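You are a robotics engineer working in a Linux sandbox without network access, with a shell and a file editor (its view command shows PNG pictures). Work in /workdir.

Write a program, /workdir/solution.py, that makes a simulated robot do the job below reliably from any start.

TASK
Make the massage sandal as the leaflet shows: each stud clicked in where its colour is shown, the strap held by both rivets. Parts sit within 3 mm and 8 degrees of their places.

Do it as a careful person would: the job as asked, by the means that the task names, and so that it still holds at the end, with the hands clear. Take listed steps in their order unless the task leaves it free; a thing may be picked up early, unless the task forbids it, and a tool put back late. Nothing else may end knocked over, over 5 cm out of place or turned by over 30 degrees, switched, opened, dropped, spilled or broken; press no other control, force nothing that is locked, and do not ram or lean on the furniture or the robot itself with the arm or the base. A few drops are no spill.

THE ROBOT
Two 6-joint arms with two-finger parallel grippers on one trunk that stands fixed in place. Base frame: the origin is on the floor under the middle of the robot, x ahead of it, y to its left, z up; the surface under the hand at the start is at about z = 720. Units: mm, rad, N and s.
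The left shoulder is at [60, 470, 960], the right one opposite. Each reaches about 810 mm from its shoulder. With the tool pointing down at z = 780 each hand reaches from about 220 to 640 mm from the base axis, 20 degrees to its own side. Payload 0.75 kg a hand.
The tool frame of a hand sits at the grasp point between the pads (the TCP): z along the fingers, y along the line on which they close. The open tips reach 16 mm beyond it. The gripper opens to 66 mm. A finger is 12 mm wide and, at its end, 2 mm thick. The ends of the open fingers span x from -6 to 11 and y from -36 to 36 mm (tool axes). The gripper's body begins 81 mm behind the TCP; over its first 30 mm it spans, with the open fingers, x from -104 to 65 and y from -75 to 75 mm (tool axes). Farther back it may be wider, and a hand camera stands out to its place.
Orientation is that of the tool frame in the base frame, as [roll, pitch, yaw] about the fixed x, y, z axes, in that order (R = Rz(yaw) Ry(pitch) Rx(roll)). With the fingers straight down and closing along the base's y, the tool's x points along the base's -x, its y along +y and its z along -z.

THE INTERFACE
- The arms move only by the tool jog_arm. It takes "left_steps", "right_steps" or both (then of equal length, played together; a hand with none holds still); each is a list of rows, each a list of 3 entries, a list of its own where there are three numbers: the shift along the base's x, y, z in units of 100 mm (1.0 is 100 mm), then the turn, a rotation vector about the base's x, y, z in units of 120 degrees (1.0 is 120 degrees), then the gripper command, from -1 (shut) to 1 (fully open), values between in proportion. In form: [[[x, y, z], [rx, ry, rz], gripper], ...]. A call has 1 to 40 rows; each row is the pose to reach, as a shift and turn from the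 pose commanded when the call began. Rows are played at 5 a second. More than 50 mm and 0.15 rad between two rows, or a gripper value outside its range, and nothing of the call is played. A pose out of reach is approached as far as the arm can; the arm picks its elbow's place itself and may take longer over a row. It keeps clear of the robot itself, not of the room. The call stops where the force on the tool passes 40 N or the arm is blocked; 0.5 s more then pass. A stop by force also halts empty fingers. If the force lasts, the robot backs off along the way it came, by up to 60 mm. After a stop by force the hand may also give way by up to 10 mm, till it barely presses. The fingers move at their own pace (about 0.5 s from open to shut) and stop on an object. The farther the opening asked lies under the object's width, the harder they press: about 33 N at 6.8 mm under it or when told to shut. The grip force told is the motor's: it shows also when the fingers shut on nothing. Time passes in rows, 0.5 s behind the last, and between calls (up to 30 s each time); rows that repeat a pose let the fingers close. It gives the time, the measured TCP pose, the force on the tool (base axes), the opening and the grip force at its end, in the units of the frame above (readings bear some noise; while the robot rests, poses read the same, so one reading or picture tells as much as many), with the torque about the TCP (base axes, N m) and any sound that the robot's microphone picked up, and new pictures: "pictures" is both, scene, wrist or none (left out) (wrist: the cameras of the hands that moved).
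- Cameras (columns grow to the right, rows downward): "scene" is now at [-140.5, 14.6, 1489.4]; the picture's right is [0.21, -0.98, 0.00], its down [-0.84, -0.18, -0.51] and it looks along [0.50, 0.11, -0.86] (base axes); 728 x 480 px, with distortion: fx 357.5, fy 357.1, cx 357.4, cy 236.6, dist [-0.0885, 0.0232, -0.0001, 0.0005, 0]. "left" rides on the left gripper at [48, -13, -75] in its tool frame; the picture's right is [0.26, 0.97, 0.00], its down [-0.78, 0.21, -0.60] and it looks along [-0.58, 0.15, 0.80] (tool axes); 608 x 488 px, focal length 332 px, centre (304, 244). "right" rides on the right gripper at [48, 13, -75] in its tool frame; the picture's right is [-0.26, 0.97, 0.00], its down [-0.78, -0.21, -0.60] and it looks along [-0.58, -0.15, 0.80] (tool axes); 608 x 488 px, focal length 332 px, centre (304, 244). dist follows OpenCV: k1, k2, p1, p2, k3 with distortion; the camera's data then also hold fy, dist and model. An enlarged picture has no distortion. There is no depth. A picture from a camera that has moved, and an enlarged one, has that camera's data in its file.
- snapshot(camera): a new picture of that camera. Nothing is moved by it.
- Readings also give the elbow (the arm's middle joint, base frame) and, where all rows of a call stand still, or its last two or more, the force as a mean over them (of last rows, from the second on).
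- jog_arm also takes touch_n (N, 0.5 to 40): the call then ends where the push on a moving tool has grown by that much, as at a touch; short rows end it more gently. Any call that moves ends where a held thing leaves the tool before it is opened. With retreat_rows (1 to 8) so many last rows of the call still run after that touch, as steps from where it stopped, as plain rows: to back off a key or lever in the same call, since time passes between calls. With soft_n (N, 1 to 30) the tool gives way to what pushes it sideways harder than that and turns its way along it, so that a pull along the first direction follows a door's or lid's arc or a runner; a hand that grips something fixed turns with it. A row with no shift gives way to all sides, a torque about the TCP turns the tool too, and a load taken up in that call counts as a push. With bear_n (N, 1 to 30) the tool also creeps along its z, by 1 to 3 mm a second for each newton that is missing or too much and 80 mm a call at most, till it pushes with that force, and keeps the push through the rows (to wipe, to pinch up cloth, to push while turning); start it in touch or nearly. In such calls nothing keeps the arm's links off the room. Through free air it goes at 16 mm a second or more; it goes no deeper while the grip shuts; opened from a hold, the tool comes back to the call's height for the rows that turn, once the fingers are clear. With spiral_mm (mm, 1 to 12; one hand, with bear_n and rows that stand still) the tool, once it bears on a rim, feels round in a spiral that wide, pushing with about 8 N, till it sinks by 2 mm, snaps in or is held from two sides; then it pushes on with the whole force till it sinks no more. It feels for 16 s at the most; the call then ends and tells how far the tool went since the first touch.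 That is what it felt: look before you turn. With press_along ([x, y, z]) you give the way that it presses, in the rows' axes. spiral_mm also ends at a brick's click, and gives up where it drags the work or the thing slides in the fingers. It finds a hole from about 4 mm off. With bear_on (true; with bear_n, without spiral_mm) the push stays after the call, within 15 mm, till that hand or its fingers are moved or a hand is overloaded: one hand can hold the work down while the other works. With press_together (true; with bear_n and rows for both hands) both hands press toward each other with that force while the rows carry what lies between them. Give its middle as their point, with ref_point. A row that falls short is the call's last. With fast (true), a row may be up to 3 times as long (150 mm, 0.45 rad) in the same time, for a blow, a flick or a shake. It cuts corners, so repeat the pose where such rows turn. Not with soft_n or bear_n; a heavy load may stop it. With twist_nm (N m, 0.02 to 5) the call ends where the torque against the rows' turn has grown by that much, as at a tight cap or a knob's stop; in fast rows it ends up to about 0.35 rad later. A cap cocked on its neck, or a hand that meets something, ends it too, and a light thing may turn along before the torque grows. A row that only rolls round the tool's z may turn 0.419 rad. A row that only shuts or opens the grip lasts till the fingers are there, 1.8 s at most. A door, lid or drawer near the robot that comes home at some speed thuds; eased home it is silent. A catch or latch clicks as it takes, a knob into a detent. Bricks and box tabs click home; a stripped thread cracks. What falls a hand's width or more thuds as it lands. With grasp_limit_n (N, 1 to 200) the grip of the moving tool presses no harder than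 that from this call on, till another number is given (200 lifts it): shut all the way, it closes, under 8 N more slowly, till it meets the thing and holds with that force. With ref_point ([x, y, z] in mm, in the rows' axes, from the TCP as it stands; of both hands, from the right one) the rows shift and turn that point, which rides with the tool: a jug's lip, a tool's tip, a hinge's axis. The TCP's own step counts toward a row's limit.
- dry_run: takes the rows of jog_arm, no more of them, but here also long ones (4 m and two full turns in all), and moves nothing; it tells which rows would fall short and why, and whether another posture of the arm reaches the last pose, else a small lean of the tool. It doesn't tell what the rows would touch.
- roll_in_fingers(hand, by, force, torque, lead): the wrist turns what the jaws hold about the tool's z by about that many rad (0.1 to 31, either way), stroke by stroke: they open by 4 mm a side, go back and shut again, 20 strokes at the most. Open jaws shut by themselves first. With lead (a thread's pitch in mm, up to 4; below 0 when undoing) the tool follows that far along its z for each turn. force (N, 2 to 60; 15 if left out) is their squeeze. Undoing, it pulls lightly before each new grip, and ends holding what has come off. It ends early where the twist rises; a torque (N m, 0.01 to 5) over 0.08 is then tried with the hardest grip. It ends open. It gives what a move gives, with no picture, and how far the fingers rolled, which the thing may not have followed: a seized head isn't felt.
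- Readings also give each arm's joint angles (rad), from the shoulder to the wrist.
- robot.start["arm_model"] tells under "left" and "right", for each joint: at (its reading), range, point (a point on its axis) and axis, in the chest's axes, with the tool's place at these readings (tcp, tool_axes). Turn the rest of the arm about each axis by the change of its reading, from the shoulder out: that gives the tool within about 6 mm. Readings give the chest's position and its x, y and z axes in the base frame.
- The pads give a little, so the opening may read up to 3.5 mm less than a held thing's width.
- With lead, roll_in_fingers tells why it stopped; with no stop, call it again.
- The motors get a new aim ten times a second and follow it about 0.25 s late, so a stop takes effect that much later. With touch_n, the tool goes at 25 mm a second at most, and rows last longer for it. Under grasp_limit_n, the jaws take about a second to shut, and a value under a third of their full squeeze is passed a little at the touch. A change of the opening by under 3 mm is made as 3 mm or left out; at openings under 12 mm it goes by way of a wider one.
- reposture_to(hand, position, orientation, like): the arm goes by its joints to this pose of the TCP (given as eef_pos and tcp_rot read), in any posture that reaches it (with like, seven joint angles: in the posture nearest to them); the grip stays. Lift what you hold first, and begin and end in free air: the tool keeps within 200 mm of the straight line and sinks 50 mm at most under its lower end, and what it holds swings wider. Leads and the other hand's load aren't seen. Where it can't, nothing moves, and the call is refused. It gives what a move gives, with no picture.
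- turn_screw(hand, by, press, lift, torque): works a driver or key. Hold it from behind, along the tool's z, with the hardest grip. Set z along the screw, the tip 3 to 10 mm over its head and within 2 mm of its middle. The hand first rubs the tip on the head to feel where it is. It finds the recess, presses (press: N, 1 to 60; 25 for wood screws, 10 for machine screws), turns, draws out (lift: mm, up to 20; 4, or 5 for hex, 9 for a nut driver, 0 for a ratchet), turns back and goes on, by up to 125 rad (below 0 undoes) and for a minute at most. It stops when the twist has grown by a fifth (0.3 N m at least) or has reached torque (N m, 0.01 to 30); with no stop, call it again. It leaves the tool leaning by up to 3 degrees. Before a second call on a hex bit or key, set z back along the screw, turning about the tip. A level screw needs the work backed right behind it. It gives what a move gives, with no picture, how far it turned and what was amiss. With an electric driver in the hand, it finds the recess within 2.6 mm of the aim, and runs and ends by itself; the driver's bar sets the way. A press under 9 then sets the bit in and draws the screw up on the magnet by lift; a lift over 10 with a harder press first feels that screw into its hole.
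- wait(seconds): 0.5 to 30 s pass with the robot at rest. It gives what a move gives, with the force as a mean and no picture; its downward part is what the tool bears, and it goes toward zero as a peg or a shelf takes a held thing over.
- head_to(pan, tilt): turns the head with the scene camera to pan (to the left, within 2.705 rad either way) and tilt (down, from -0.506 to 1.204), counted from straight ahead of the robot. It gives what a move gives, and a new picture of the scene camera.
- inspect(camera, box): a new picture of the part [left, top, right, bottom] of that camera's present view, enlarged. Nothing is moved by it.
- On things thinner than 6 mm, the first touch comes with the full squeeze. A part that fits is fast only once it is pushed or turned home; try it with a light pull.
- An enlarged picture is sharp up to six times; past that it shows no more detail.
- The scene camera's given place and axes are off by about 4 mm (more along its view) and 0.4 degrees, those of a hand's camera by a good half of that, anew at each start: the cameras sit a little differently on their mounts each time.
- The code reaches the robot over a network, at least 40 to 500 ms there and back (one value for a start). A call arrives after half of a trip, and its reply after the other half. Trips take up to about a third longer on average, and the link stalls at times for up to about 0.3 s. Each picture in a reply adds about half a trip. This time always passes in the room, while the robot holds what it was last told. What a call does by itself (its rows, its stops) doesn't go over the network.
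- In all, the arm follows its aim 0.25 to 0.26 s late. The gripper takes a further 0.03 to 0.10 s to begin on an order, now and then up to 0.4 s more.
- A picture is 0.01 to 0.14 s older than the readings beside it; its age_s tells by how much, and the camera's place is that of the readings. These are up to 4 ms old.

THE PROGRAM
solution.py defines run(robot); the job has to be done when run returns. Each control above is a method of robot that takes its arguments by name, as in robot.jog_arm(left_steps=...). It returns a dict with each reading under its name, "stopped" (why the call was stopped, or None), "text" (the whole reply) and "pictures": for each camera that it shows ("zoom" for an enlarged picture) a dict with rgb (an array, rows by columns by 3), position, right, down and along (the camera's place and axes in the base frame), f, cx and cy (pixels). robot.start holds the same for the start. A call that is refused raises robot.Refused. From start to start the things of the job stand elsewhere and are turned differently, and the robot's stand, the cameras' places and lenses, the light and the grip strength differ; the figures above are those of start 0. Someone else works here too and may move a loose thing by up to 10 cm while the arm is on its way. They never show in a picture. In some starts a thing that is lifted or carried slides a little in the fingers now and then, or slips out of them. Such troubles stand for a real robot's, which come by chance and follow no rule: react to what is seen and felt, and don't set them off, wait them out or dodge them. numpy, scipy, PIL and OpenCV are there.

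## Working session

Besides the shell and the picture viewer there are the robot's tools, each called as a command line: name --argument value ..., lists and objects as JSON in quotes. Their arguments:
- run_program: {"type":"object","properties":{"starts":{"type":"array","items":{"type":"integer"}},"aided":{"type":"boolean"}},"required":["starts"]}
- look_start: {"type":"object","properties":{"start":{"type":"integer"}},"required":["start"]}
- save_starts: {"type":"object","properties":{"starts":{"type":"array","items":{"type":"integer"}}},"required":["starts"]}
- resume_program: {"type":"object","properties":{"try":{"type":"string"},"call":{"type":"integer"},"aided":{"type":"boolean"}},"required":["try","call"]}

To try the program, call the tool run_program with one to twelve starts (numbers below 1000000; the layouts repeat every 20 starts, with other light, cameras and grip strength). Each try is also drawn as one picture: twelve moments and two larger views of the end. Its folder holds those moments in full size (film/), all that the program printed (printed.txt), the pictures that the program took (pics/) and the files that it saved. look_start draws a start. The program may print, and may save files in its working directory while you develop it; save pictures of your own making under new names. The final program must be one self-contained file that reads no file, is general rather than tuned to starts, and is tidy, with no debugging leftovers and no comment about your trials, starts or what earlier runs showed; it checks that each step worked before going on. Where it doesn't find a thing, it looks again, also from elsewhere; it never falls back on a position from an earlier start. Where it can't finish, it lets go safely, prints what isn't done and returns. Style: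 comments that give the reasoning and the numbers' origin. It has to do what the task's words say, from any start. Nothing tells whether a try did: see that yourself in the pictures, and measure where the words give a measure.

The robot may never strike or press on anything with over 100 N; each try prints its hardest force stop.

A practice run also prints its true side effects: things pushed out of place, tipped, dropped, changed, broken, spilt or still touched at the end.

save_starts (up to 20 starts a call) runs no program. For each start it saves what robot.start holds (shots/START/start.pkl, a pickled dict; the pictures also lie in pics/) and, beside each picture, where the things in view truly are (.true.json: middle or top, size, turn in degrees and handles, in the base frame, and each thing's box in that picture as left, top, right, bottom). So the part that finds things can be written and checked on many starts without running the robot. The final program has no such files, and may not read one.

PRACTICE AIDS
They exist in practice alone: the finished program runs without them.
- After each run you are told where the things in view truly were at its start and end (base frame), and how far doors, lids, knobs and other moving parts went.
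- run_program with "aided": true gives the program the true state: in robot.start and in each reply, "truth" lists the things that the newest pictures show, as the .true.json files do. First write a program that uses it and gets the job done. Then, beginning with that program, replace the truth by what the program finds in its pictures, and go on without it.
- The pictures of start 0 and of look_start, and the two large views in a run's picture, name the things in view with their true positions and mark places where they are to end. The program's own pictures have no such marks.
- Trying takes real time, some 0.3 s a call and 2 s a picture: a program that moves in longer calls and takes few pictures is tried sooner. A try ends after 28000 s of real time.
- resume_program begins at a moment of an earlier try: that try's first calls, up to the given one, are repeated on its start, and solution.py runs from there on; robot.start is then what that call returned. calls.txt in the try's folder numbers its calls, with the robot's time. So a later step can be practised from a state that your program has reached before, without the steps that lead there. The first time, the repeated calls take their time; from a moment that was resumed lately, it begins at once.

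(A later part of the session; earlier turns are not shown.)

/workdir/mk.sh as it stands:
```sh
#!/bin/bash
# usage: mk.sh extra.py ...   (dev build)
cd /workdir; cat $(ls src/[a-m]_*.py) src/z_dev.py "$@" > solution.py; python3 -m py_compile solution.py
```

```bash
cd /workdir && ls && sed -n 1,60p src/f_skills.py && sed -n 340,440p src/f_skills.py
```

```text
__pycache__
bad.py
ckb.sh
depths.py
dev.py
ed.py
exp
feels.py
final.sh
holds.py
lay.py
lib.py
m.py
mk.sh
mk_strapset.py
mont.py
pics
plot.py
pm.py
rs.sh
runs
seg.sh
shots
sm.py
sm.sh
solution.py
src
src_old
start0
strapset.pkl
t_a.py
t_b.py
t_b1.py
t_b2.py
t_band.py
t_band2.py
t_body.py
t_c.py
t_cast.py
t_cast2.py
t_cast3.py
t_cast4.py
t_cl.py
t_d.py
t_fing.py
t_fr.py
t_fr2.py
t_fr3.py
t_fr4.py
t_fr5.py
t_fr6.py
t_fr7.py
t_fr8.py
t_fr9.py
t_gap.py
t_hold.py
t_id.py
t_id2.py
t_id3.py
t_kp.py
t_late.py
t_out.py
t_plan.py
t_plan2.py
t_plan3.py
t_plan4.py
t_pnp.py
t_prof.py
t_riv.py
t_s.py
t_s1.py
t_s10.py
t_s11.py
t_s12.py
t_s2.py
t_s3.py
t_s4.py
t_s5.py
t_s6.py
t_s7.py
t_s8.py
t_s9.py
t_st.py
t_st2.py
t_st3.py
t_strap.py
t_w2.py
t_wall.py
t_world.py
t_x.py
v


# ---------------------------------------------------------------- skills
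def nearest_blob(view, part, hidden, reach):
    """The patch of a part's colour nearest to where the part should be, if one is within reach (mm)."""
    blobs = find_blobs(view, part.kind, view.scale(part.middle), hidden)
    return cheapest([(reach, None)] + [(norm(b.middle - view.project(part.middle)) / b.scale, b) for b in blobs])[1]


class Hands:
    """What the arms can do with the kit. A skill that does not work raises Failed."""

    def __init__(self, robot):
        self.link = Link(robot)
        self.arms = [Arm(self.link, name) for name in ('left', 'right')]
        self.world = World(self.link)
        self.failures = 0       # since the last step that worked
        self.silent = set()     # holes whose part was pressed on without a click
        self.doubted = set()    # holes whose part seemed not to stand in them
        self.picked = None      # the part that was picked last, as it lay

    def planner(self, *without, doubt=0):
        for arm in self.arms:
            arm.forget_correction()
        return Planner(self.world, self.arms, without, self.failures + doubt)

    # -------------------------------------------------------- getting about
    def park(self, arm):
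        """Beside its own shoulder a hand hides nothing from the scene camera or the other hand.

        With a load it waits low over the bench instead, so that nothing can slip to the floor."""
        if not arm.parked:
            place = (400.0, 620 * arm.side, 870) if arm.kind else (230.0, 640 * arm.side, 1000)
            goal = arm.inverse(np.array(place), lean(0.8 * arm.side, 0))
            arm.follow([goal] if self.world.sole is None else self.planner().route(arm, goal))
            arm.parked = True

    def travel(self, arm, position, axes, planner):
        for other in self.arms:
            if other is not arm:
                self.park(other)
        arm.forget_correction()
        arm.follow(planner.route(arm, arm.joints_for(position, axes)))
        log('    arrived', arm.name, arm.pose()[0] - position, np.degrees(turn_vector(arm.pose()[1] @ axes.T)))  #DEV
        if norm(arm.pose()[0] - position) > 10:
            arm.line(position, axes)

    def retreat(self, arm):
        """After a failure: lets go of what is not to be carried, and rises."""
        if not arm.parked:
            if not arm.kind and arm.opening == 0:
                arm.let_go(4)
            if arm.pose()[0][2] < SOLE + 130:
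                arm.rise(45)

    def set_down_here(self, arm):
        """The last resort for a load: at the waiting place the bench is bare."""
        self.park(arm)
        position, axes = arm.pose()
        arm.line(position + UP * (TABLE + 15 - (position + arm.bulk(arm.width) @ axes.T)[:, 2].min()))
            for height in (2, 1.5, 1):
                arm.ease(tip(), mouth + UP * height)
                if off() < 0.4:
                    break
            arm.ease(tip(), mouth - UP * 2)
            state(arm, 'stroke %.1f %s' % (depth(), np.round(arm.place_of(tip()) - mouth, 1)[:2]))  #DEV
            arm.bear(3, 1.6)
            state(arm, 'bear %.1f' % depth())  #DEV
            if depth() < 2.5:
                # A tip that rests beside the hole is level with it, which tells how far off along the view it is.
                view, seen = sight(0), arm.place_of(tip())
                slide = view.on_level(view.project(seen), mouth[2]) - seen
                if depth() < 1.2 and norm(slide) < 5:
                    arm.set_held((arm.held()[0] + slide, arm.held()[1]))
                log('    SLIDE', arm.kind, slide @ unit(seen - view.origin), 'off', off(), depth())  #DEV
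                # The tip's chamfer finds the hole from 1.2 mm off. Dragged from farther, a part may swing.
                if off() > 1.2 + 0.7 * attempt:
                    continue
            # The last third of a stem may go in only under pressure. Feeling round may
            # wrench a rivet's long stem in the fingers, so that is first set down anew.
            if depth() < 0.6 * shape.stem and (k in STUDS or attempt > 1):
                arm.feel(3 if depth() < 2.5 else 1.5)
                state(arm, 'felt %.1f %s' % (depth(), np.round(arm.place_of(tip()) - mouth, 1)[:2]))  #DEV
                if self.link.clicks == clicks:      # the hand also sinks if the part gives way in the fingers
                    check_hold()
                    log('    CHECKED', arm.kind, depth(), angle_between(arm.load[1][:, 2], planned[1][:, 2]), (planned[0] - arm.load[0]) @ planned[1][:, 2])  #DEV
            if depth() > 0.6 * shape.stem or self.link.clicks > clicks:
                break
            dump('missed', arm.look_at(mouth, 50))  #DEV
        else:
            raise Failed('the %s part does not go into its hole' % arm.kind)
        kind = arm.kind  #DEV
        arm.kind = None         # from here on it stays in the sole
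        world.filled.add(k)
        self.doubted.discard(k)
        self.silent.discard(k)
        if self.link.clicks == clicks:
            arm.press(26)       # the head slides in the fingers at about 22 N, which reads as 26
        arm.let_go(3)
        arm.rise(45)
        if self.link.clicks > clicks:
            world.clicked.add(k)
        log('SET', kind, k, k in world.clicked, 'attempt', attempt, truth(self.link, kind, mouth))  #DEV

    def stands(self, arm, view, k):
        """Whether a head shows upright over hole k. Pressed on, a part that has toppled could shoot off."""
        world, shape = self.world, SHAPES[KINDS[k]]
        centre = world.on_sole(world.seat(k) + UP * 2)
        pose, shown, good = trace([view], shape.pieces[:1], (centre, DOWN), centre, (0.7, 0.7, 2, 0.03, 0.03, 1e-3),
                                  arm.covers(), (2.5, 1.5, 0.8, 0.4))
        dump('stands', view)  #DEV
        log('    STANDS', KINDS[k], shown, good, pose[0] - centre)  #DEV
        return good.sum() >= max(0.85 * shown.sum(), 15) and norm((pose[0] - centre)[:2]) < 4.5

    def press_home(self, k):
        """Presses on the dome of a part that stands in hole k, with the fingers shut."""
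        world, planner = self.world, self.planner(k)
        local = world.seat(k) + UP * (SHAPES[KINDS[k]].height + 1)
        top, clicks = world.on_sole(local), self.link.clicks
        cost, arm, point, axes = planner.pressing(top)
        if cost == np.inf:
            raise Failed('a %s part cannot be pressed home' % KINDS[k])
        arm.opening = arm.width = 0
        self.come_over_sole(arm, local, top - axes @ point, axes, planner)
        # Drawn back along the fingers, the camera sees past their tips.
        for way in (axes[:, 2] * -28, UP * 4):
            arm.bring(point, top + way, axes, norm(way) / 4, pace=15)
            close = arm.look_at(top, 60)
            self.sight_sole(arm, local, False, close)
            if way[2] > 10 and k not in self.doubted and not self.stands(arm, arm.carried(close), k):
                self.doubted.add(k)
                world.filled.discard(k)
                raise Failed('a %s part does not stand in its hole' % KINDS[k])
        arm.bring(point, top + UP * 2, axes, 0.8, pace=8)
        arm.bear(3, 1.2)
        state(arm, 'dome %.1f' % (arm.place_of(point) - top)[2])  #DEV
        # Push fits take up to 25 N; a call stops by itself at 40 N.
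        if self.link.clicks == clicks:
            arm.press(36)
        arm.rise(45)
        if self.link.clicks > clicks:
            world.clicked.add(k)
            self.silent.discard(k)
        elif k in self.silent:      # pressed twice with all the force there is, so it may well be home
            world.clicked.add(k)
        else:
            self.silent.add(k)
            self.doubted.discard(k)
        log('PRESSED', k, k in world.clicked, k in self.silent, truth(self.link, KINDS[k], top))  #DEV
        if k not in world.clicked:
            raise Failed('a %s part did not click' % KINDS[k])

    def tow(self, k, grasp, pulls):
        """Draws the sole along by the stud in hole k, and looks after each pull how it has followed."""
        world, arm = self.world, grasp.arm
        self.grip(world.seated_part(k), grasp, self.planner(k))
        heights, level, clicks, blind = world.heights(['sole']), arm.pose()[0][2], self.link.clicks, 0
        for _ in range(8):
            pulls = [pull for pull in pulls if abs(pull) > 4]
            if not pulls:
                break
```

```bash
cd /workdir && sed -n 295,380p src/c_arm.py && cat exp/rock.py && cat src/g_main.py
```

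```text
            self.follow([self.joints() - np.eye(6)[1] * height / norm((position - self.shoulder)[:2])], pace=20)

    def set_opening(self, opening, **options):
        self.opening = opening
        self.jog([STILL] * 2, **options)

    def shut(self):
        """Squeezed hard at once, a part that is badly caught would shoot off like a pip."""
        for force in (3, 10, 200):
            self.set_opening(0, grasp_limit_n=force)
            log('      squeeze', force, self.read('grip_width'))  #DEV
        self.width = self.read('grip_width')

    def let_go(self, gap):
        """Opens by this much on each side."""
        self.kind = None
        self.set_opening(min(self.read('grip_width') + 2 + 2 * gap, FULL_OPENING))

    def bear(self, force, seconds):
        """Creeps down till it bears with this force."""
        self.jog([STILL] * int(5 * seconds), bear_n=force, press_along=[0, 0, -1])
        self.lead[1] = friction_band(self.joints())[1]

    def give_way(self):
        self.jog([STILL] * 10, soft_n=2)

    def feel(self, reach):
        """Feels round for a hole within reach (mm) with what it holds, and lets that sink in."""
        self.jog([STILL] * 5, bear_n=8, spiral_mm=reach, press_along=[0, 0, -1])

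    def press(self, force):
        """Pushes down till it hears a click or reads this force, and lets off again.

        A command that just lies lower would also push outward, nearly as hard, because
        the shoulder is soft and the elbow stiff. So each joint's aim is led by just
        the torque that an upright force needs."""
        start, clicks, top = self.aim(), self.link.clicks, self.pose()[0][2]
        levers = np.array([self.forward(start + d)[0][2] - self.forward(start)[0][2] for d in np.eye(6) * 1e-4]) * 10
        asked = 0.0
        while asked < 2 * force and self.link.clicks == clicks and self.pose()[0][2] > top - 25:
            more = min(7.0, force - self.read('force')[2])
            if more < 1.5 or self.meets_plinth(start - levers / STIFFNESS * (asked + more), 3):
                break
            if self.play([start - levers / STIFFNESS * n for n in (asked, asked + more)], pace=3):
                return      # the robot has let off by itself
            asked += more
            state(self, 'press %.0f' % asked)  #DEV
        self.play([start - levers / STIFFNESS * n for n in (asked, 0)], pace=8)
        state(self, 'let off')  #DEV

    # -------------------------------------------------------- the camera
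    def view(self, picture):
        view = View(picture, *self.reading())
        view.mounted = view.origin + self.mount, view.axes
        return self.carried(view)

    def carried(self, view):
        """Puts a view of this hand's camera where the hand is now taken to be."""
        view.origin, view.axes = self.place_of(view.mounted[0]), self.pose()[1] @ view.mounted[1]
        return view

    def look(self):
        pictures = self.link.last['pictures']
        if self.name not in pictures:
            pictures = self.link.call('snapshot', camera=self.name)['pictures']
        return self.view(pictures[self.name])

    def look_at(self, point, width):
        """An enlarged view that is width mm wide round a point."""
        position, axes = self.pose()
        part = self.lens.zoom_box(axes.T @ (point - position) - self.mount, width)
        return self.view(self.link.call('inspect', camera=self.name, box=part)['pictures']['zoom'])

    def fingers(self, sides=(-1, 1)):
        position, axes = self.pose()
        return [position + finger_hull(side, self.read('grip_width')) @ axes.T for side in sides]

    def covers(self):
        """All that hides things from its camera: the fingers and what they hold."""
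        return self.fingers() + [piece.at(*self.held()) for piece in pieces_of(self.kind)]

    def held(self):
        """The pose of what it holds."""
        return self.place_of(self.load[0]), self.pose()[1] @ self.load[1]

    def set_held(self, pose):
def _press(self, force):
    start, clicks, top = self.aim(), self.link.clicks, self.pose()[0][2]
    leads = np.array([self.forward(start + d)[0] - self.forward(start)[0] for d in np.eye(6) * 1e-4]).T * 10 / STIFFNESS
    asked = 0.0
    while asked < 2 * force and self.link.clicks == clicks and self.pose()[0][2] > top - 25:
        more = min(7.0, force - self.read('force')[2])
        if more < 1.5: break
        if self.play([start - leads[2] * n for n in (asked, asked + more)], pace=3):
            return
        asked += more
        state(self, 'press %.0f' % asked)
    last = -UP * asked
    if force > 30:
        for amp in (6, 10):
            for k in range(0, 37, 6):
                if self.link.clicks > clicks: break
                new = CIRCLE[k % 36] * amp - UP * asked * 0.8
                if self.play([start + f @ leads for f in (last, new)], pace=4): return
                last = new
                state(self, 'rock %s' % new.round(1))
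    self.play([start + last @ leads, start], pace=8)
    state(self, 'let off')
Arm.press = _press


# ---------------------------------------------------------------- the job
# Thirteen parts, each laid down anew once or twice on the way, take about 40 steps.
MOST_STEPS, MOST_FAILURES = 90, 12
PANS = (0.0, 0.2, -0.2)


class Job(Hands):
    """Does the leaflet's steps in their order, and looks at the kit anew before each move."""

    def __init__(self, robot):
        super().__init__(robot)
        self.tows = 0

    def work(self):
        idle = 0
        for _ in range(MOST_STEPS):
            checkpoint(self)  #DEV
            if self.is_done() and self.attempt(self.look) and self.is_done():
                break
            clicked, worked = len(self.world.clicked), self.attempt(self.step)
            idle = 0 if len(self.world.clicked) > clicked else idle + 1
            # Steps that work and yet lead to no click for long go round in a circle.
            if worked and idle < 6:
                self.failures = 0
                continue
            self.failures += 1
            for arm in self.arms:
                self.attempt(self.retreat, arm)
            if self.failures > MOST_FAILURES:
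                break
        for arm in self.arms:
            if arm.kind and not self.attempt(self.put_down, arm):
                self.attempt(self.set_down_here, arm)
            self.attempt(self.park, arm)
        self.report()

    @staticmethod
    def attempt(action, *arguments):
        """Whether an action worked. A picture that shows nothing can also leave a fit without data."""
        try:
            action(*arguments)
        except (Failed, ValueError, IndexError, cv2.error) as failure:
            print('Did not work:', failure)
            log('FAILED', failure if isinstance(failure, Failed) else traceback.format_exc())  #DEV
            return False
        return True

    def is_done(self):
        return self.world.clicked == {*STUDS, *RIVETS}

    def report(self):
        world = self.world
        missing = collections.Counter(KINDS[k] for k in (*STUDS, *RIVETS) if k not in world.clicked)
        left = ['%d %s part(s) not clicked in' % (count, kind) for kind, count in missing.items()]
        left += ['a %s part was pressed hard but did not click' % KINDS[k] for k in self.silent & world.clicked]
        left += ['the strap is not on the sole'] * (not world.strap_seated)
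        print('Not done: ' + '; '.join(left) if left else 'Done: ten studs and both rivets have clicked in.')
        log('END', left)  #DEV

    def look(self):
        for arm in self.arms:
            self.park(arm)
            for _ in range(3):
                if arm.calibrated or arm.calibrate():
                    break
                # Its fingers may show better against another ground.
                arm.line(arm.pose()[0] + (40, -60 * arm.side, 0))
            arm.calibrated = True
            self.park(arm)
        # When things keep going wrong, the head looks from another side.
        self.world.aim_head(PANS[self.failures // 2 % 3])
        self.world.survey(self.failures)

    def step(self):
        """Does the next thing to do."""
        world = self.world
        self.look()
        loaded = [arm for arm in self.arms if arm.kind]
        if loaded:
            self.use(loaded[0])
        elif self.strap_in_the_way() and within(world.on_sole(SOLE_EDGE), world.strap[0] + world.strap[1] @ STRAP_MIDDLE) > -20:
            self.fetch_strap()
        elif world.filled - world.clicked:
            self.press_home(min(world.filled - world.clicked))
        elif world.clicked and self.tows < 5 and self.improve_sole():
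            return
        elif not world.studs_in():
            self.fetch(('red', 'yellow', 'blue'))
        elif not world.strap_seated:
            self.fetch_strap()
        else:
            self.fetch(('brass',))

    def strap_in_the_way(self):
        """Whether it is loose on the board."""
        world = self.world
        return (world.strap is not None and not world.strap_seated
                and abs((world.strap[0] - world.board[0]) @ world.board[1][:, 1]) < BOARD_HALF[1])

    def fetch_strap(self):
        """Picks the strap: for the sole once the studs are in, and else to set it aside."""
        planner, strap, cost = self.planner('strap'), self.world.strap, np.inf
        if strap is None:
            raise Failed('the strap is not in sight')
        if self.world.studs_in():
            cost, arm, hold = planner.strap_grasp(strap, False)
        if cost == np.inf:
            cost, arm, hold = planner.strap_grasp(strap, True)
        if cost == np.inf:
            raise Failed('the strap is out of reach')
        log('PICK STRAP', arm.name, cost, hold.load[1][2], hold.width)  #DEV
        self.pick_strap(arm, hold)
        self.use(arm)

    def best_tow(self, *without):
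        """The gain of the best way to tow the sole, and its hole, grasp and pulls."""
        world, plans = self.world, []
        heights = world.heights(('sole', *without))
        for k in world.clicked & set(STUDS):
            grasps = list(self.planner(k, *without).grasps(world.seated_part(k), TILTS[3:8]))
            for arm in self.arms:
                grasp = cheapest(g for g in grasps if g.arm is arm)
                if grasp.cost < np.inf:
                    gain, pulls = plan_tow(world, self.arms, k, grasp, heights)
                    plans.append((gain - 0.3 * grasp.cost, k, grasp, pulls))
        log('tow?', without, [(round(float(p[0]), 1), p[2].arm.name, p[1]) for p in plans])  #DEV
        return max(plans, key=lambda p: p[0], default=(0,))

    def improve_sole(self):
        """Tows the sole to where both arms reach it well, if that gains enough."""
        world = self.world
        place, yaw = complex(*world.sole[0][:2]), azimuth_of(world.sole[1][:, 0])
        log('sole cost', sole_cost(world, self.arms, np.array([place]), np.array([yaw])))  #DEV
        if world.strap_seated and not self.failures or sole_cost(world, self.arms, np.array([place]), np.array([yaw])) < 2:
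            return False
        gain, *plan = self.best_tow()
        if self.strap_in_the_way() and not world.studs_in() and self.best_tow('strap')[0] > gain + 1.5:
            self.fetch_strap()
        elif gain > 1.5:
            self.tows += 1
            self.tow(*plan)
        else:
            return False
        return True

    def fetch(self, kinds):
        """Picks the part that is best taken next, and uses it."""
        world = self.world
        unknown = [part for part in world.parts if part.axis is None and part.failures < 2 + self.failures]
        for part in sorted(unknown, key=lambda part: (not world.on_the_brink(part), part.middle[1])):
            try:
                self.examine(part)
                if world.on_the_brink(part) and not self.failures:      # the others can wait
                    break
            except Failed:
                log('FAILED', traceback.format_exc().splitlines()[-1])  #DEV
                part.failures += 1
        if world.filled - world.clicked:
            return
        options, world.hemmed = [], hemmed_holes(world, self.arms) if world.clicked else set()
        log('hemmed', world.hemmed)  #DEV
        for part in world.parts:
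            if part.axis is None or not world.open_holes(part.kind):
                continue
            urgent = world.on_the_brink(part)
            if part.kind in kinds or urgent:
                planner = self.planner(part)
                grasp = planner.direct(part)
                if grasp.cost > 8 and (world.clicked or self.failures or urgent):
                    relay = planner.relay(part)
                    grasp = cheapest([grasp, relay._replace(cost=relay.cost + 3)])
                # A hand that leans far needs room, so such parts go in while the sole is empty.
                options.append((grasp.cost - 5 * (bool(world.clicked) and part.axis[2] > -0.9) - 30 * urgent, part, grasp))
        log('options', [(o[1].kind[:2], round(float(o[0]), 1)) for o in options])  #DEV
        cost, part, grasp = cheapest(options, (np.inf, None, None))
        if (cost > 14 or self.failures > 2) and self.strap_in_the_way() and (world.clicked or cost == np.inf):
            return self.fetch_strap()
        world.stranded = cost == np.inf
        if world.stranded:
            world.parts = []        # one may have been taken for something else, so all are examined anew
            raise Failed('no part that is still needed can be taken')
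        log('PICK', grasp.arm.name, part.kind, part.centre, part.axis, 'tool', grasp.axes[:, 2], 'angle', np.degrees(hold_angle(grasp.axes, part.axis)), 'width', grasp.width, grasp.opening)  #DEV
        self.pick(part, grasp)
        self.use(grasp.arm)

    def use(self, arm):
        """Sets what the hand holds in its place, or else puts it down so that it can be taken better."""
        world, planner = self.world, self.planner(arm.kind)
        arm.tries += 1
        if arm.tries < 4 and arm.kind == 'strap':
            if world.studs_in() and arm.width > 30 and planner.strap_cost(arm, world.sole, arm.load) < np.inf:
                return self.seat_strap(arm)
        elif arm.tries < 4 and held_to_set_in(arm) and (arm.kind != 'brass' or world.strap_seated):
            # A stem has play for 3 degrees in its hole, which helps at the edge of the arm's reach.
            for slant in (0, 0.06, -0.06):
                cost, k, azimuth = planner.setting(arm, arm.kind, hold_angle(np.eye(3), arm.load[1][:, 2]) + slant)
                log('USE', arm.kind, np.degrees(hold_angle(np.eye(3), arm.load[1][:, 2])), cost, k, azimuth)  #DEV
                if cost < 14 or cost < self.laying(arm)[0] + 3:
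                    return self.set_in(arm, k, azimuth, slant)
        self.put_down(arm)

    def laying(self, arm):
        return self.planner().laying(arm, arm.kind, arm.load[0], arm.load[1][:, 2], arm.width + 10, self.picked)

    def put_down(self, arm):
        if arm.kind == 'strap':
            cost, pose = self.planner('strap').strap_aside(arm, arm.load)
        else:
            cost, *pose = self.laying(arm)
        if cost == np.inf:
            raise Failed('there is no place for the %s' % arm.kind)
        log('LAY', arm.kind, cost, pose[0], pose[1] @ arm.load[1][:, 2], pose[1][:, 2])  #DEV
        self.put_strap(arm, pose) if arm.kind == 'strap' else self.lay(arm, *pose)


def run(robot):
    Job(robot).work()
```

```bash
cd /workdir && cat rs.sh && ls runs | tail -5 && grep -n "press\|dome\|PRESSED\|let off\|rock" runs/068*/printed.txt | head -40; grep -n "dome\|PRESSED\|press [0-9]\|let off" runs/065_start3058/printed.txt | tail -60
```

```text
#!/bin/bash
# usage: rs.sh run call steps [extra.py]  -> dev build that resumes from that checkpoint
cd /workdir; d=$(ls -d runs/*$1* | tail -1)
echo "RESUME = '$(base64 -w0 $d/ck$2.pkl)'
MOST_STEPS = $3" > exp/_r.py; ./mk.sh exp/_r.py $4; echo $d
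065_start3177
065_start3185
066_start3058
067_start3058
068_start3111
```

```bash
cd /workdir && sed -n 1,295p src/c_arm.py
```

```text
# ---------------------------------------------------------------- the arm
# Link lengths and joint ranges are those of robot.start['arm_model']. The left arm
# mirrors the right one. Joints: waist, shoulder, elbow, forearm roll, wrist, hand roll.
UPPER_ARM, FOREARM, HAND, CRANK = 305.9, 300.0, 199.8, 0.1974
# The ranges less a margin for sag. The wrist stays bent one way, because near
# straight the two rolls line up and the arm cannot follow a pose.
LOWEST = np.array([-2.9, -1.7, 0.55, -2.85, 0.38, -2.9])
HIGHEST = np.array([2.9, 1.17, 3.0, 2.85, 2.1, 2.9])
# A joint yields to a load with this stiffness (N m per rad). This, its sag and its
# friction show in how the readings differ from the command.
STIFFNESS = np.array([500.0, 130.0, 1600.0, 55.0, 100.0, 20.0])
TIP = np.array([2.8, 0.0, 16.0])        # middle of the fingers' ends in the tool frame
TIP_HALF = 4.6                          # half of their width there
FULL_OPENING = 66.0
STILL = (np.zeros(3), np.zeros(3))      # a row that holds the pose


def sag(q):
    """How far the arm's own weight turns each joint off its aim (rad): lever over stiffness."""
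    s, c = np.sin(q[1] + q[2]), np.cos(q[1] + q[2])
    return np.array([0, 0.025 * np.sin(q[1] + CRANK) + 0.008 * s, 0.007 * s, -0.008 * s * np.sin(q[3]) * np.sin(q[4]),
                     0.008 * (c * np.sin(q[4]) + s * np.cos(q[3]) * np.cos(q[4])), 0])


def friction_band(q):
    """By how much a joint's aim has to lead before it follows (rad). The shoulder's grows with its load."""
    return np.array([0.0018, 0.010 + 0.36 * abs(sag(q)[1]), 0.0058, 0.001, 0.001, 0.001])


def finger_section(z):
    """A finger is a wedge: its least x, greatest x and thickness at this z of the tool frame."""
    share = min((16 - z) / 61, 1.15)
    return -1.8 - 22.2 * share, 7.4 + 19.6 * share, 2 + 26 * share


def finger_hull(side, opening):
    """Its inner face recedes by a tenth of the distance from the tip."""
    return np.concatenate([box((low, high), side * (opening / 2 + np.array([0.1 * (16 - z), thick])), (z,))
                           for z in (16, -45) for low, high, thick in [finger_section(z)]])


@functools.lru_cache(None)
def hand_points(side, opening):
    """Points on the hand's lower surface in the tool frame, and their distance from the tips."""
    points = []
    for z in (16.5, 13, 9, 5, 0, -5, -11, -17, -25, -35, -45, -58, -70):
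        low, high, thick = finger_section(z)
        ys = opening / 2 + np.linspace(0, thick, int(thick / 10) + 2)
        points.append(box(np.linspace(low, high, int((high - low) / 12) + 2), np.r_[ys, -ys], (z,)))
    points += [box(np.linspace(-20, 27, 4), np.linspace(-75, 75, 11), (-81,)),              # the rail
               box((35, 50, 65), np.linspace(-18, 18, 4) - 13 * side, (-81, -95, -110)),    # the camera
               box((-104, -85, -65, -45), (-21, -7, 7, 21), (-94,)),                        # its counterpart
               box((-113,), (-21, -7, 7, 21), (-120,))]
    points = np.concatenate(points)
    return points, norm((points - TIP)[:, ::2])


# The robot keeps this clear of itself: the hand with open fingers, and the wrist.
HAND_HULL = np.r_[hand_points(0, FULL_OPENING)[0], box((-38, 38), (-28, 28), range(-205, -120, 20))]


class Link:
    """The robot and its newest reply."""

    def __init__(self, robot):
        self.robot, self.last, self.clicks = robot, dict(robot.start), 0
        self.gains = {camera: white_balance(picture['rgb']) for camera, picture in robot.start['pictures'].items()}

    def call(self, control, **arguments):
        CALLS[0] += 1  #DEV
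        try:
            reply = getattr(self.robot, control)(**arguments)
        except self.robot.Refused as refusal:
            raise Failed('%s was refused: %s' % (control, refusal)) from None
        # A picture of an earlier moment must not pass for a new one.
        self.last = {**self.last, 'pictures': {}, 'stopped': None, **reply}
        for camera, picture in self.last['pictures'].items():
            picture['rgb'] = picture['rgb'] * self.gains[arguments['camera'] if camera == 'zoom' else camera]
        # A part snaps as it clicks in, and pops if it comes out again.
        self.clicks += sum(line.count('snap') - line.count('pop') for line in reply['text'].splitlines() if 'heard' in line)
        if 'heard' in reply['text']: log('    HEARD', [l for l in reply['text'].splitlines() if 'heard' in l])  #DEV
        return reply


class Arm:
    """One arm: its kinematics, its camera, and moves that allow for joint friction.

    The readings are off by millimetres and degrees. Whenever the hand camera sees a
    thing of known pose, offset and twist are set so that poses agree with that thing."""

    def __init__(self, link, name):
        self.link, self.name = link, name
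        self.side = 1 if name == 'left' else -1
        self.shoulder = np.array(link.last['arm_model'][name]['point'][1]) + link.last['chest position']
        self.opening = FULL_OPENING
        self.lead = np.zeros(6)         # where in its friction band each joint is
        self.mount = np.zeros(3)        # how far the camera sits off its given place
        self.offset, self.twist, self.offsets = np.zeros(3), np.eye(3), [np.zeros(3)]
        self.lens = None                # a view in the tool frame, to aim enlarged pictures by
        self.kind = self.load = None    # what it holds, and that thing's pose in the tool frame
        self.width = 0.0                # the opening that the grip settled at
        self.tries = 0                  # to set in what it holds
        self.parked = self.calibrated = False

    # -------------------------------------------------------- kinematics
    def read(self, what):
        return self.link.last[self.name + '_' + what]

    def reading(self):
        return np.array(self.read('eef_pos')), Rotation.from_euler('xyz', self.read('tcp_rot')).as_matrix()

    def pose(self):
        position, axes = self.reading()
        return position - self.offset, self.twist @ axes

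    def forward(self, q):
        waist = rz(-self.side * q[0])
        forearm = waist @ ry(q[1] + q[2])
        axes = forearm @ rz(-self.side * q[3]) @ ry(q[4]) @ rz(-self.side * q[5])
        return (self.shoulder + UPPER_ARM * (waist @ ry(q[1] + CRANK))[:, 2]
                + FOREARM * forearm[:, 2] + HAND * axes[:, 2]), axes

    def inverse(self, position, axes):
        wrist = position - HAND * axes[:, 2] - self.shoulder
        cosine = (wrist @ wrist - UPPER_ARM ** 2 - FOREARM ** 2) / (2 * UPPER_ARM * FOREARM)
        bend, azimuth = np.arccos(min(max(cosine, -1), 1)), azimuth_of(wrist)
        upper = (np.arctan2(np.hypot(*wrist[:2]), wrist[2])
                 - np.arctan2(FOREARM * np.sin(bend), UPPER_ARM + FOREARM * np.cos(bend)))
        m = (rz(azimuth) @ ry(upper + bend)).T @ axes
        return np.array([-self.side * azimuth, upper - CRANK, bend + CRANK,
                         -self.side * np.arctan2(m[1, 2], m[0, 2]), np.arctan2(np.hypot(*m[:2, 2]), m[2, 2]),
                         -self.side * np.arctan2(m[2, 1], -m[2, 0])])

    def joints(self):
        return self.inverse(*self.reading())

    def joints_for(self, position, axes):
        return self.inverse(position + self.offset, self.twist.T @ axes)

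    def slack(self, position, axes):
        """How far (rad) the joints stay inside their ranges at this pose."""
        q = self.joints_for(position, axes)
        return min((q - LOWEST).min(), (HIGHEST - q).min())

    def bulk(self, opening):
        """Points of the hand and of what it holds, in the tool frame."""
        return np.concatenate([hand_points(self.side, round(opening))[0]]
                              + [piece.at(*self.load)[::3] for piece in pieces_of(self.kind)])

    def meets_plinth(self, q, margin):
        """Whether the hand is within margin (mm) of the plinth at these joint angles."""
        position, axes = self.forward(q)
        points = position + HAND_HULL @ axes.T
        return np.any((points[:, 0] < PLINTH_FRONT + margin) & (points[:, 2] < PLINTH_TOP + margin))

    def correct(self, seen, true, rotation=np.eye(3)):
        """Makes a point that was seen at one place be at the other, and turns the tool's pose."""
        position = self.pose()[0]
        offset = self.offset + position + rotation @ (seen - position) - true
        if norm(offset - np.median(self.offsets, 0)) > 32:
            raise Failed('it is not where it was')
        self.offset, self.twist = offset, rotation @ self.twist

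    def forget_correction(self):
        """A correction holds for one posture. Its usual part, the scene camera's error, stays."""
        if norm(self.offset - np.median(self.offsets, 0)) > 0:
            self.offsets.append(self.offset)
        self.offset, self.twist = np.median(self.offsets, 0), np.eye(3)

    # -------------------------------------------------------- moves
    def jog(self, rows, pictures='none', **options):
        """Plays rows of (shift, turn) from the pose commanded so far. Returns why it stopped, if so."""
        grip = float(np.clip(2 * self.opening / FULL_OPENING - 1, -1, 1))
        steps = [[(shift / 100).tolist(), (rotation / (2 * np.pi / 3)).tolist(), grip] for shift, rotation in rows]
        self.parked = False
        stopped = self.link.call('jog_arm', pictures=pictures, **{self.name + '_steps': steps}, **options)['stopped']
        if stopped or 'spiral_mm' in options:       # these leave the aim at the pose reached
            band = friction_band(self.joints())
            self.lead = np.clip(sag(self.joints()), -band, band)
        if stopped: log('    STOPPED', stopped[:200])  #DEV
        if 'short' in self.link.last['text']: log('    SHORT', [l for l in self.link.last['text'].splitlines() if 'short' in l])  #DEV
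        if self.kind and self.read('grip_width') < self.width * 0.6:
            self.kind = None
            raise Failed('it slipped out of the %s hand' % self.name)
        return stopped

    def play(self, aims, pace=35.0, hold=1, **options):
        """Moves the command along these joint angles, at most pace mm and 0.13 rad a row."""
        poses = [self.forward(aims[0])]
        for a, b in zip(aims, aims[1:]):
            count = 1
            while True:
                part = [self.forward(a + (b - a) * k / count) for k in range(count + 1)]
                longest = max(max(norm(p[0] - n[0]) / pace, norm(turn_vector(n[1] @ p[1].T)) / 0.13)
                              for p, n in zip(part, part[1:]))
                if longest <= 1:
                    break
                count = max(count + 1, int(count * longest))
            poses += part[1:]
        poses += poses[-1:] * hold
        for k in range(0, len(poses) - 1, 40):
            origin, axes = poses[k]
            stopped = self.jog([(p - origin, turn_vector(a @ axes.T)) for p, a in poses[k + 1:k + 41]],
                               **(options if k + 41 >= len(poses) else dict(options, pictures='none')))
            if stopped:
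                return stopped

    def aim(self):
        """The joint angles that are commanded now."""
        return self.joints() - sag(self.joints()) + self.lead

    def follow(self, path, **options):
        """Goes through these joint angles; a joint that reverses is given its friction band twice."""
        start = self.joints()
        aims, lead, last = [self.aim()], self.lead, start
        for q in path:
            moved = np.abs(q - last) > np.minimum(0.2 * friction_band(q), 0.0015)
            lead, last = np.where(moved, np.sign(q - last) * friction_band(q), lead), np.where(moved, q, last)
            if len(aims) == 1:      # the bands come first, so that all joints set out together
                aims.append(start - sag(start) + lead)
            aims.append(q - sag(q) + lead)
        # The motors ignore an aim within about 1 mm of their last. A slight roll to and fro renews it.
        stopped = self.play(aims + [aims[-1] + np.eye(6)[5] * 0.03, aims[-1]], **options)
        end = self.joints()
        JLOG.write(json.dumps([self.name, CALLS[0], options.get('pace', 35), len(path)] + [np.round(x, 5).tolist() for x in (start, path[-1] - start, aims[-1] - aims[0], end - start, self.lead, self.read('force'), self.read('torque'), self.read('joint angles'))]) + '\n'); JLOG.flush()  #DEV
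        if stopped:
            raise Failed('the %s arm was stopped: %s' % (self.name, stopped[:90]))
        stuck = np.clip(aims[-1] + sag(end) - end, -friction_band(end), friction_band(end))
        self.lead = np.where((np.abs(end - start) > 0.004) | (len(path) > 1), lead, stuck)

    def line(self, position, axes=None, **options):
        """Goes straight to a pose."""
        here, now = self.pose()
        swing = np.zeros(3) if axes is None else turn_vector(axes @ now.T)
        count = int(max(norm(position - here) / 30, norm(swing) / 0.12)) + 1
        path = np.array([self.joints_for(here + (position - here) * k / count, turn(swing * k / count) @ now)
                         for k in range(count + 1)])
        if (np.any(path[1:] < np.minimum(LOWEST - 0.2, path[0] - 0.01)) or np.any(path[1:] > HIGHEST + 0.2)
                or np.abs(np.diff(path, axis=0)).max() > 1):
            log('    cannot', path[0], path[-1])  #DEV
            raise Failed('the %s arm cannot go that way' % self.name)
        self.follow(path[1:], **options)

    def place_of(self, point):
        """Where a point of the tool frame is."""
        position, axes = self.pose()
        return position + axes @ point

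    def blocked(self):
        """Friction alone reads as up to 15 N. More than that is something under the hand."""
        return self.read('force')[2] > 15

    def let_off(self):
        self.jog([(UP * 3, np.zeros(3))] * 2)

    def bring(self, point, target, axes, tolerance, **options):
        """Brings a point of the tool frame to the target, in as many moves as friction makes needed."""
        self.line(target - axes @ point, axes, **options)
        for _ in range(3):
            miss = target - self.place_of(point)
            log('      miss', miss, self.read('force'))  #DEV
            if norm(miss * (1, 1, 0.6)) < tolerance:
                break
            if self.blocked() and miss[2] < 0:
                self.let_off()
                break
            self.line(self.pose()[0] + miss, **options)

    def ease(self, point, target, axes=None):
        """Takes a point of the tool frame a few mm down or sideways, exactly as seen from above.

        Shoulder and elbow miss by millimetres when they reverse, so they do not. The
        wrist makes up for them, at the cost of a little height and lean."""
        q, now = self.joints(), self.pose()[1]
        (position, read), *nudged = [self.forward(q + d) for d in np.r_[np.zeros((1, 6)), np.eye(6) * 1e-4]]
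        jacobian = np.array([np.r_[p - position + (a - read) @ point, turn_vector(a @ read.T)] for p, a in nudged]).T / 1e-4
        wanted = np.r_[target - self.place_of(point), np.zeros(3) if axes is None else turn_vector(axes @ now.T)]
        # How much error is borne in place (mm) and turn (rad), and how readily each joint is moved.
        errors, moves = np.array([0.1, 0.1, 0.4, 0.015, 0.015, 0.005]), np.array([0.003, 0.05, 0.02, 0.02, 0.02, 0.05])
        least, most = np.full(6, -np.inf), np.full(6, np.inf)
        least[1] = (least if self.lead[2] > 0 else most)[2] = 0
        step = lsq_linear(np.r_[jacobian / errors[:, None], np.diag(1 / moves)], np.r_[wanted / errors, np.zeros(6)],
                          (least, most)).x
        self.follow([q + step], pace=4)
        log('      ease', self.place_of(point) - target, step * 1000, self.read('force'))  #DEV

    def rise(self, height):
        """Goes straight up; where the joints cannot do that, the shoulder alone lifts the arm."""
        position, axes = self.pose()
        if self.slack(position + UP * height, axes) > -0.15:
            self.line(position + UP * height, pace=20)
        else:
            self.follow([self.joints() - np.eye(6)[1] * height / norm((position - self.shoulder)[:2])], pace=20)
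```

```bash
cd /workdir && ls runs/068*/ | head -20; cat seg.sh; cat src/z_dev.py | head -80
```

```text
calls.txt
ck288.pkl
d001_strap.jpg
d002_tile.jpg
d003_tile.jpg
d004_tile.jpg
d005_sole.jpg
d006_sole.jpg
d007_stands.jpg
d008_sole.jpg
film
film.png
joints.txt
log.txt
pics
printed.txt
solution.py
#!/bin/bash
# seg.sh RUN CALL [width]: log of the step that begins at CALL
awk -v c="$2" '/^--- step at call/{p=($5==c)} p' runs/$1/log.txt | grep -v -E "tile$|^board|strap fits|^sole |^parts|^options|depth free|^ +d[0-9]+ (strap 0|sits)" | sed -E 's/^ +//' | awk '/^d[0-9]+ /{printf "%s ",$1; next} {print}' | cut -c1-${3:-150}


# ---- development only
import pickle, time, json, traceback
LOG = open('log.txt', 'w')
JLOG = open('joints.txt', 'w')
def fmt(x):
    if isinstance(x, np.ndarray): return np.round(x.astype(float), 1 if np.abs(x).max(initial=0) > 3 else 2).tolist()
    if isinstance(x, (float, np.floating)): return round(float(x), 2)
    return x
def log(*a): print(*[fmt(x) for x in a], file=LOG, flush=True)
COUNT = [0]
def dump(tag, view, hulls=(), dots=()):
    COUNT[0] += 1
    im = np.ascontiguousarray(view.rgb[..., ::-1].clip(0, 255).astype(np.uint8))
    for p in hulls:
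        if view.depth(p).min() > 5: cv2.polylines(im, [np.int32(Hull(view, p).corners * 16)], True, (255, 255, 255), 1, cv2.LINE_AA, 4)
    for d in dots: cv2.circle(im, tuple(np.int32(np.array(d[:2]) * 16).tolist()), int(16 * (d[2] if len(d) > 2 else 1.5)), (255, 0, 255), 1, cv2.LINE_AA, 4)
    for es, gs in getattr(view, 'traced', {}).values():
        for e, g in zip(es, gs): cv2.circle(im, tuple(np.int32(e * 16).tolist()), 16, (0, 255, 0) if g else (0, 0, 255), -1, cv2.LINE_AA, 4)
    cv2.putText(im, '%d %s' % (COUNT[0], tag), (4, 16), 0, .55, (0, 255, 255), 1, cv2.LINE_AA)
    cv2.imwrite('d%03d_%s.jpg' % (COUNT[0], tag.split()[0]), im); log('    d%d' % COUNT[0], tag)
def state(arm, tag):
    r = arm.link.last; P, R = arm.pose()
    txt = [l for l in r.get('text', '').split('\n') if l and not l.startswith(('left', 'right', 'chest', 'head', 't:', 'the right tool went', 'the left tool went', 'stops so far'))]
    log('  [%s]' % tag, r['t'], P, 'F', arm.read('force'), 'w', arm.read('grip_width'), (r.get('stopped') or '')[:90], ' | '.join(txt)[:120])
def truth(link, name, near):
    T = [t for t in link.last.get('truth', []) if name in t['name']]
    if T:
        t = min(T, key=lambda t: norm(np.array(t['centre']) - near)); return t['centre'], t['yaw'], t['tilt']
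def freeze(x):
    if isinstance(x, (Link, Arm)) and freeze.depth > 0: return ('REF', getattr(x, 'name', 'link'))
    if isinstance(x, View): return ('OBJ', 'View', {k: v for k, v in x.__dict__.items() if k in ('f', 'centre', 'size', 'origin', 'axes')})
    if type(x).__module__ == Part.__module__ and hasattr(x, '__dict__'):
        freeze.depth += 1; d = {k: freeze(v) for k, v in x.__dict__.items()}; freeze.depth -= 1
        return ('OBJ', type(x).__name__, d)
    return [freeze(v) for v in x] if isinstance(x, list) else x
freeze.depth = 0
def thaw(x, refs):
    if isinstance(x, tuple) and len(x) and isinstance(x[0], str) and x[0] == 'REF': return refs[x[1]]
    if isinstance(x, tuple) and len(x) and isinstance(x[0], str) and x[0] == 'OBJ':
        o = object.__new__(globals()[x[1]]); o.__dict__.update({k: thaw(v, refs) for k, v in x[2].items()}); return o
    return [thaw(v, refs) for v in x] if isinstance(x, list) else x
CALLS = [0]
def checkpoint(job):
    last = {k: v for k, v in job.link.last.items() if k not in ('pictures', 'truth')}; last['gains'] = job.link.gains
    pickle.dump((CALLS[0], last, job.link.clicks, freeze(job), [freeze(a) for a in job.arms]), open('ck%d.pkl' % CALLS[0], 'wb'))
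    log('--- step at call', CALLS[0], 't', job.link.last['t'], 'cpu', time.process_time())
RESUME = None
def restored(robot):
    import base64
    CALLS[0], last, clicks, j, arms = pickle.loads(base64.b64decode(RESUME))
    robot.start = {'pictures': {}, **last, **robot.start}
    job = Job(robot); job.link.clicks = clicks; job.link.gains = last.get('gains') or {c: np.float32([1.03, 1, 0.99]) for c in ('scene', 'left', 'right')}
    refs = {'link': job.link, **{a.name: a for a in job.arms}}
    for a, f in zip(job.arms, arms): a.__dict__.update(thaw(f, refs).__dict__)
    old = thaw(j, refs).__dict__; job.world.__dict__.update(old.pop('world').__dict__); job.__dict__.update(old)
    parts, job.world.parts = job.world.parts, []
    for p in parts:
        q = Part(p.kind, p.middle, p.ray, p.level); q.__dict__.update(p.__dict__); job.world.parts.append(q)
    return job

def run(robot):
    job = restored(robot) if RESUME else Job(robot)
    try: job.work()
    except Exception: log('CRASH', traceback.format_exc())
```

```bash
cd /workdir && grep -n "\[dome\|PRESSED\|\[press\|let off\|rock\|HEARD\|STOPPED" runs/068*/log.txt | cut -c1-170; echo; grep -n "\[dome\|PRESSED\|\[press\|let off\|HEARD\|STOPPED\|^SET\|--- step" runs/065_start3058/log.txt | cut -c1-170 | grep -B22 -A22 "PRESSED . False"
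```

```text
28:  [dome -1.1] 636.4 [303.4, -57.2, 781.2] F [-5.1, -5.4, 8.3] w 0.0  
29:  [press 7] 638.4 [304.0, -56.6, 780.5] F [-5.3, -8.1, 19.9] w 0.0  
30:  [press 14] 640.4 [304.3, -56.1, 780.5] F [-9.5, -13.8, 29.5] w 0.0  
31:    HEARD ['heard: snap']
32:    STOPPED stopped in row 6 (right hand): the force on the tool passed its limit at 42 N (the readings are from after the stop); the commanded pose is now the measure
33:PRESSED 2 True False ([311.0, -52.0, 755.0], -118.0, 0)

112:SET red 0 True attempt 0 ([534.0, 145.0, 756.0], 136.0, 0)
113:--- step at call 66 t 152.7 cpu 6.15
144:    HEARD ['heard: pop']
164:--- step at call 101 t 224.7 cpu 10.22
189:  [dome 2.1] 272.0 [282.0, 118.1, 786.1] F [-0.5, -1.2, 5.9] w 0.0  
190:  [press 7] 274.0 [282.1, 117.7, 785.7] F [-0.1, 0.5, 8.7] w 0.0  
191:    HEARD ['heard: snap']
192:  [press 14] 276.1 [281.4, 118.6, 784.9] F [-3.0, 4.1, 20.1] w 0.0  heard: snap
193:  [let off] 277.8 [281.4, 118.6, 785.2] F [-0.8, -0.1, 7.5] w 0.0  
194:PRESSED 0 True False ([280.0, 123.0, 756.0], 148.0, 0)
195:--- step at call 127 t 280.6 cpu 12.85
254:  [press 7] 364.7 [494.9, 67.8, 772.6] F [-6.7, 7.9, 21.2] w 11.5  
255:  [press 12] 366.9 [495.2, 67.3, 771.9] F [-6.0, 5.5, 26.6] w 11.5  
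256:  [let off] 369.1 [495.2, 67.1, 772.6] F [-1.2, 0.5, 12.9] w 11.5  
257:SET blue 9 False attempt 0 ([497.0, 70.0, 756.0], 171.0, 0)
258:--- step at call 168 t 373.6 cpu 20.28
284:  [dome 1.1] 419.4 [497.5, 64.4, 784.9] F [-2.5, 2.7, 5.1] w 0.0  
285:  [press 7] 422.2 [498.9, 63.4, 783.4] F [-3.9, 4.1, 15.4] w 0.0  
286:  [press 14] 425.0 [499.3, 62.8, 782.9] F [-6.5, 4.5, 24.5] w 0.0  
287:  [press 21] 427.8 [499.5, 62.6, 782.5] F [-8.1, 7.6, 33.5] w 0.0  
288:  [press 24] 429.6 [499.4, 62.6, 782.1] F [-8.0, 6.7, 36.7] w 0.0  
289:  [let off] 432.8 [499.5, 62.9, 783.8] F [-1.1, 1.2, 10.2] w 0.0  
290:PRESSED 9 False True ([498.0, 70.0, 756.0], 172.0, 0)
292:--- step at call 198 t 439.9 cpu 22.72
319:  [dome 0.6] 488.3 [497.6, 64.0, 784.4] F [-5.2, 5.5, 6.3] w 0.0  
320:  [press 7] 491.1 [498.5, 63.0, 783.2] F [-6.1, 4.9, 17.9] w 0.0  
321:  [press 14] 493.8 [498.8, 62.5, 782.7] F [-4.8, 4.8, 26.8] w 0.0  
322:    STOPPED stopped in row 9 (left hand): the force on the tool passed its limit at 40 N (the readings are from after the stop); the commanded pose is now the measure
323:PRESSED 9 True True ([496.0, 73.0, 756.0], 162.0, 0)
324:--- step at call 225 t 499.1 cpu 25.09
387:    HEARD ['heard: snap']
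388:  [press 7] 578.8 [455.6, 53.6, 772.6] F [-5.4, -7.4, 18.2] w 14.4  heard: snap
389:  [let off] 580.8 [455.7, 53.8, 772.5] F [-1.8, -2.4, 6.6] w 14.4  
390:SET yellow 8 True attempt 0 ([460.0, 59.0, 756.0], -135.0, 0)
391:--- step at call 266 t 586.0 cpu 31.09
463:    HEARD ['heard: snap']
464:  [press 7] 681.3 [303.0, 91.0, 772.6] F [-5.9, -15.7, 21.6] w 11.5  heard: snap
465:  [let off] 683.1 [303.0, 91.1, 772.5] F [-2.0, -8.8, 14.5] w 11.5  
466:SET blue 2 True attempt 0 ([305.0, 97.0, 755.0], -90.0, 0)
467:--- step at call 309 t 687.7 cpu 37.37
528:  [press 7] 768.3 [316.6, 136.0, 770.5] F [-3.7, 3.8, 15.6] w 14.4  
529:  [press 14] 770.3 [316.7, 136.0, 770.3] F [-3.1, 2.8, 25.3] w 14.4  
530:  [let off] 772.0 [316.6, 136.0, 770.7] F [-2.8, 3.2, 12.8] w 14.4  
531:SET yellow 1 False attempt 0 ([314.0, 133.0, 757.0], 59.0, 0)
532:--- step at call 349 t 776.1 cpu 46.37
```

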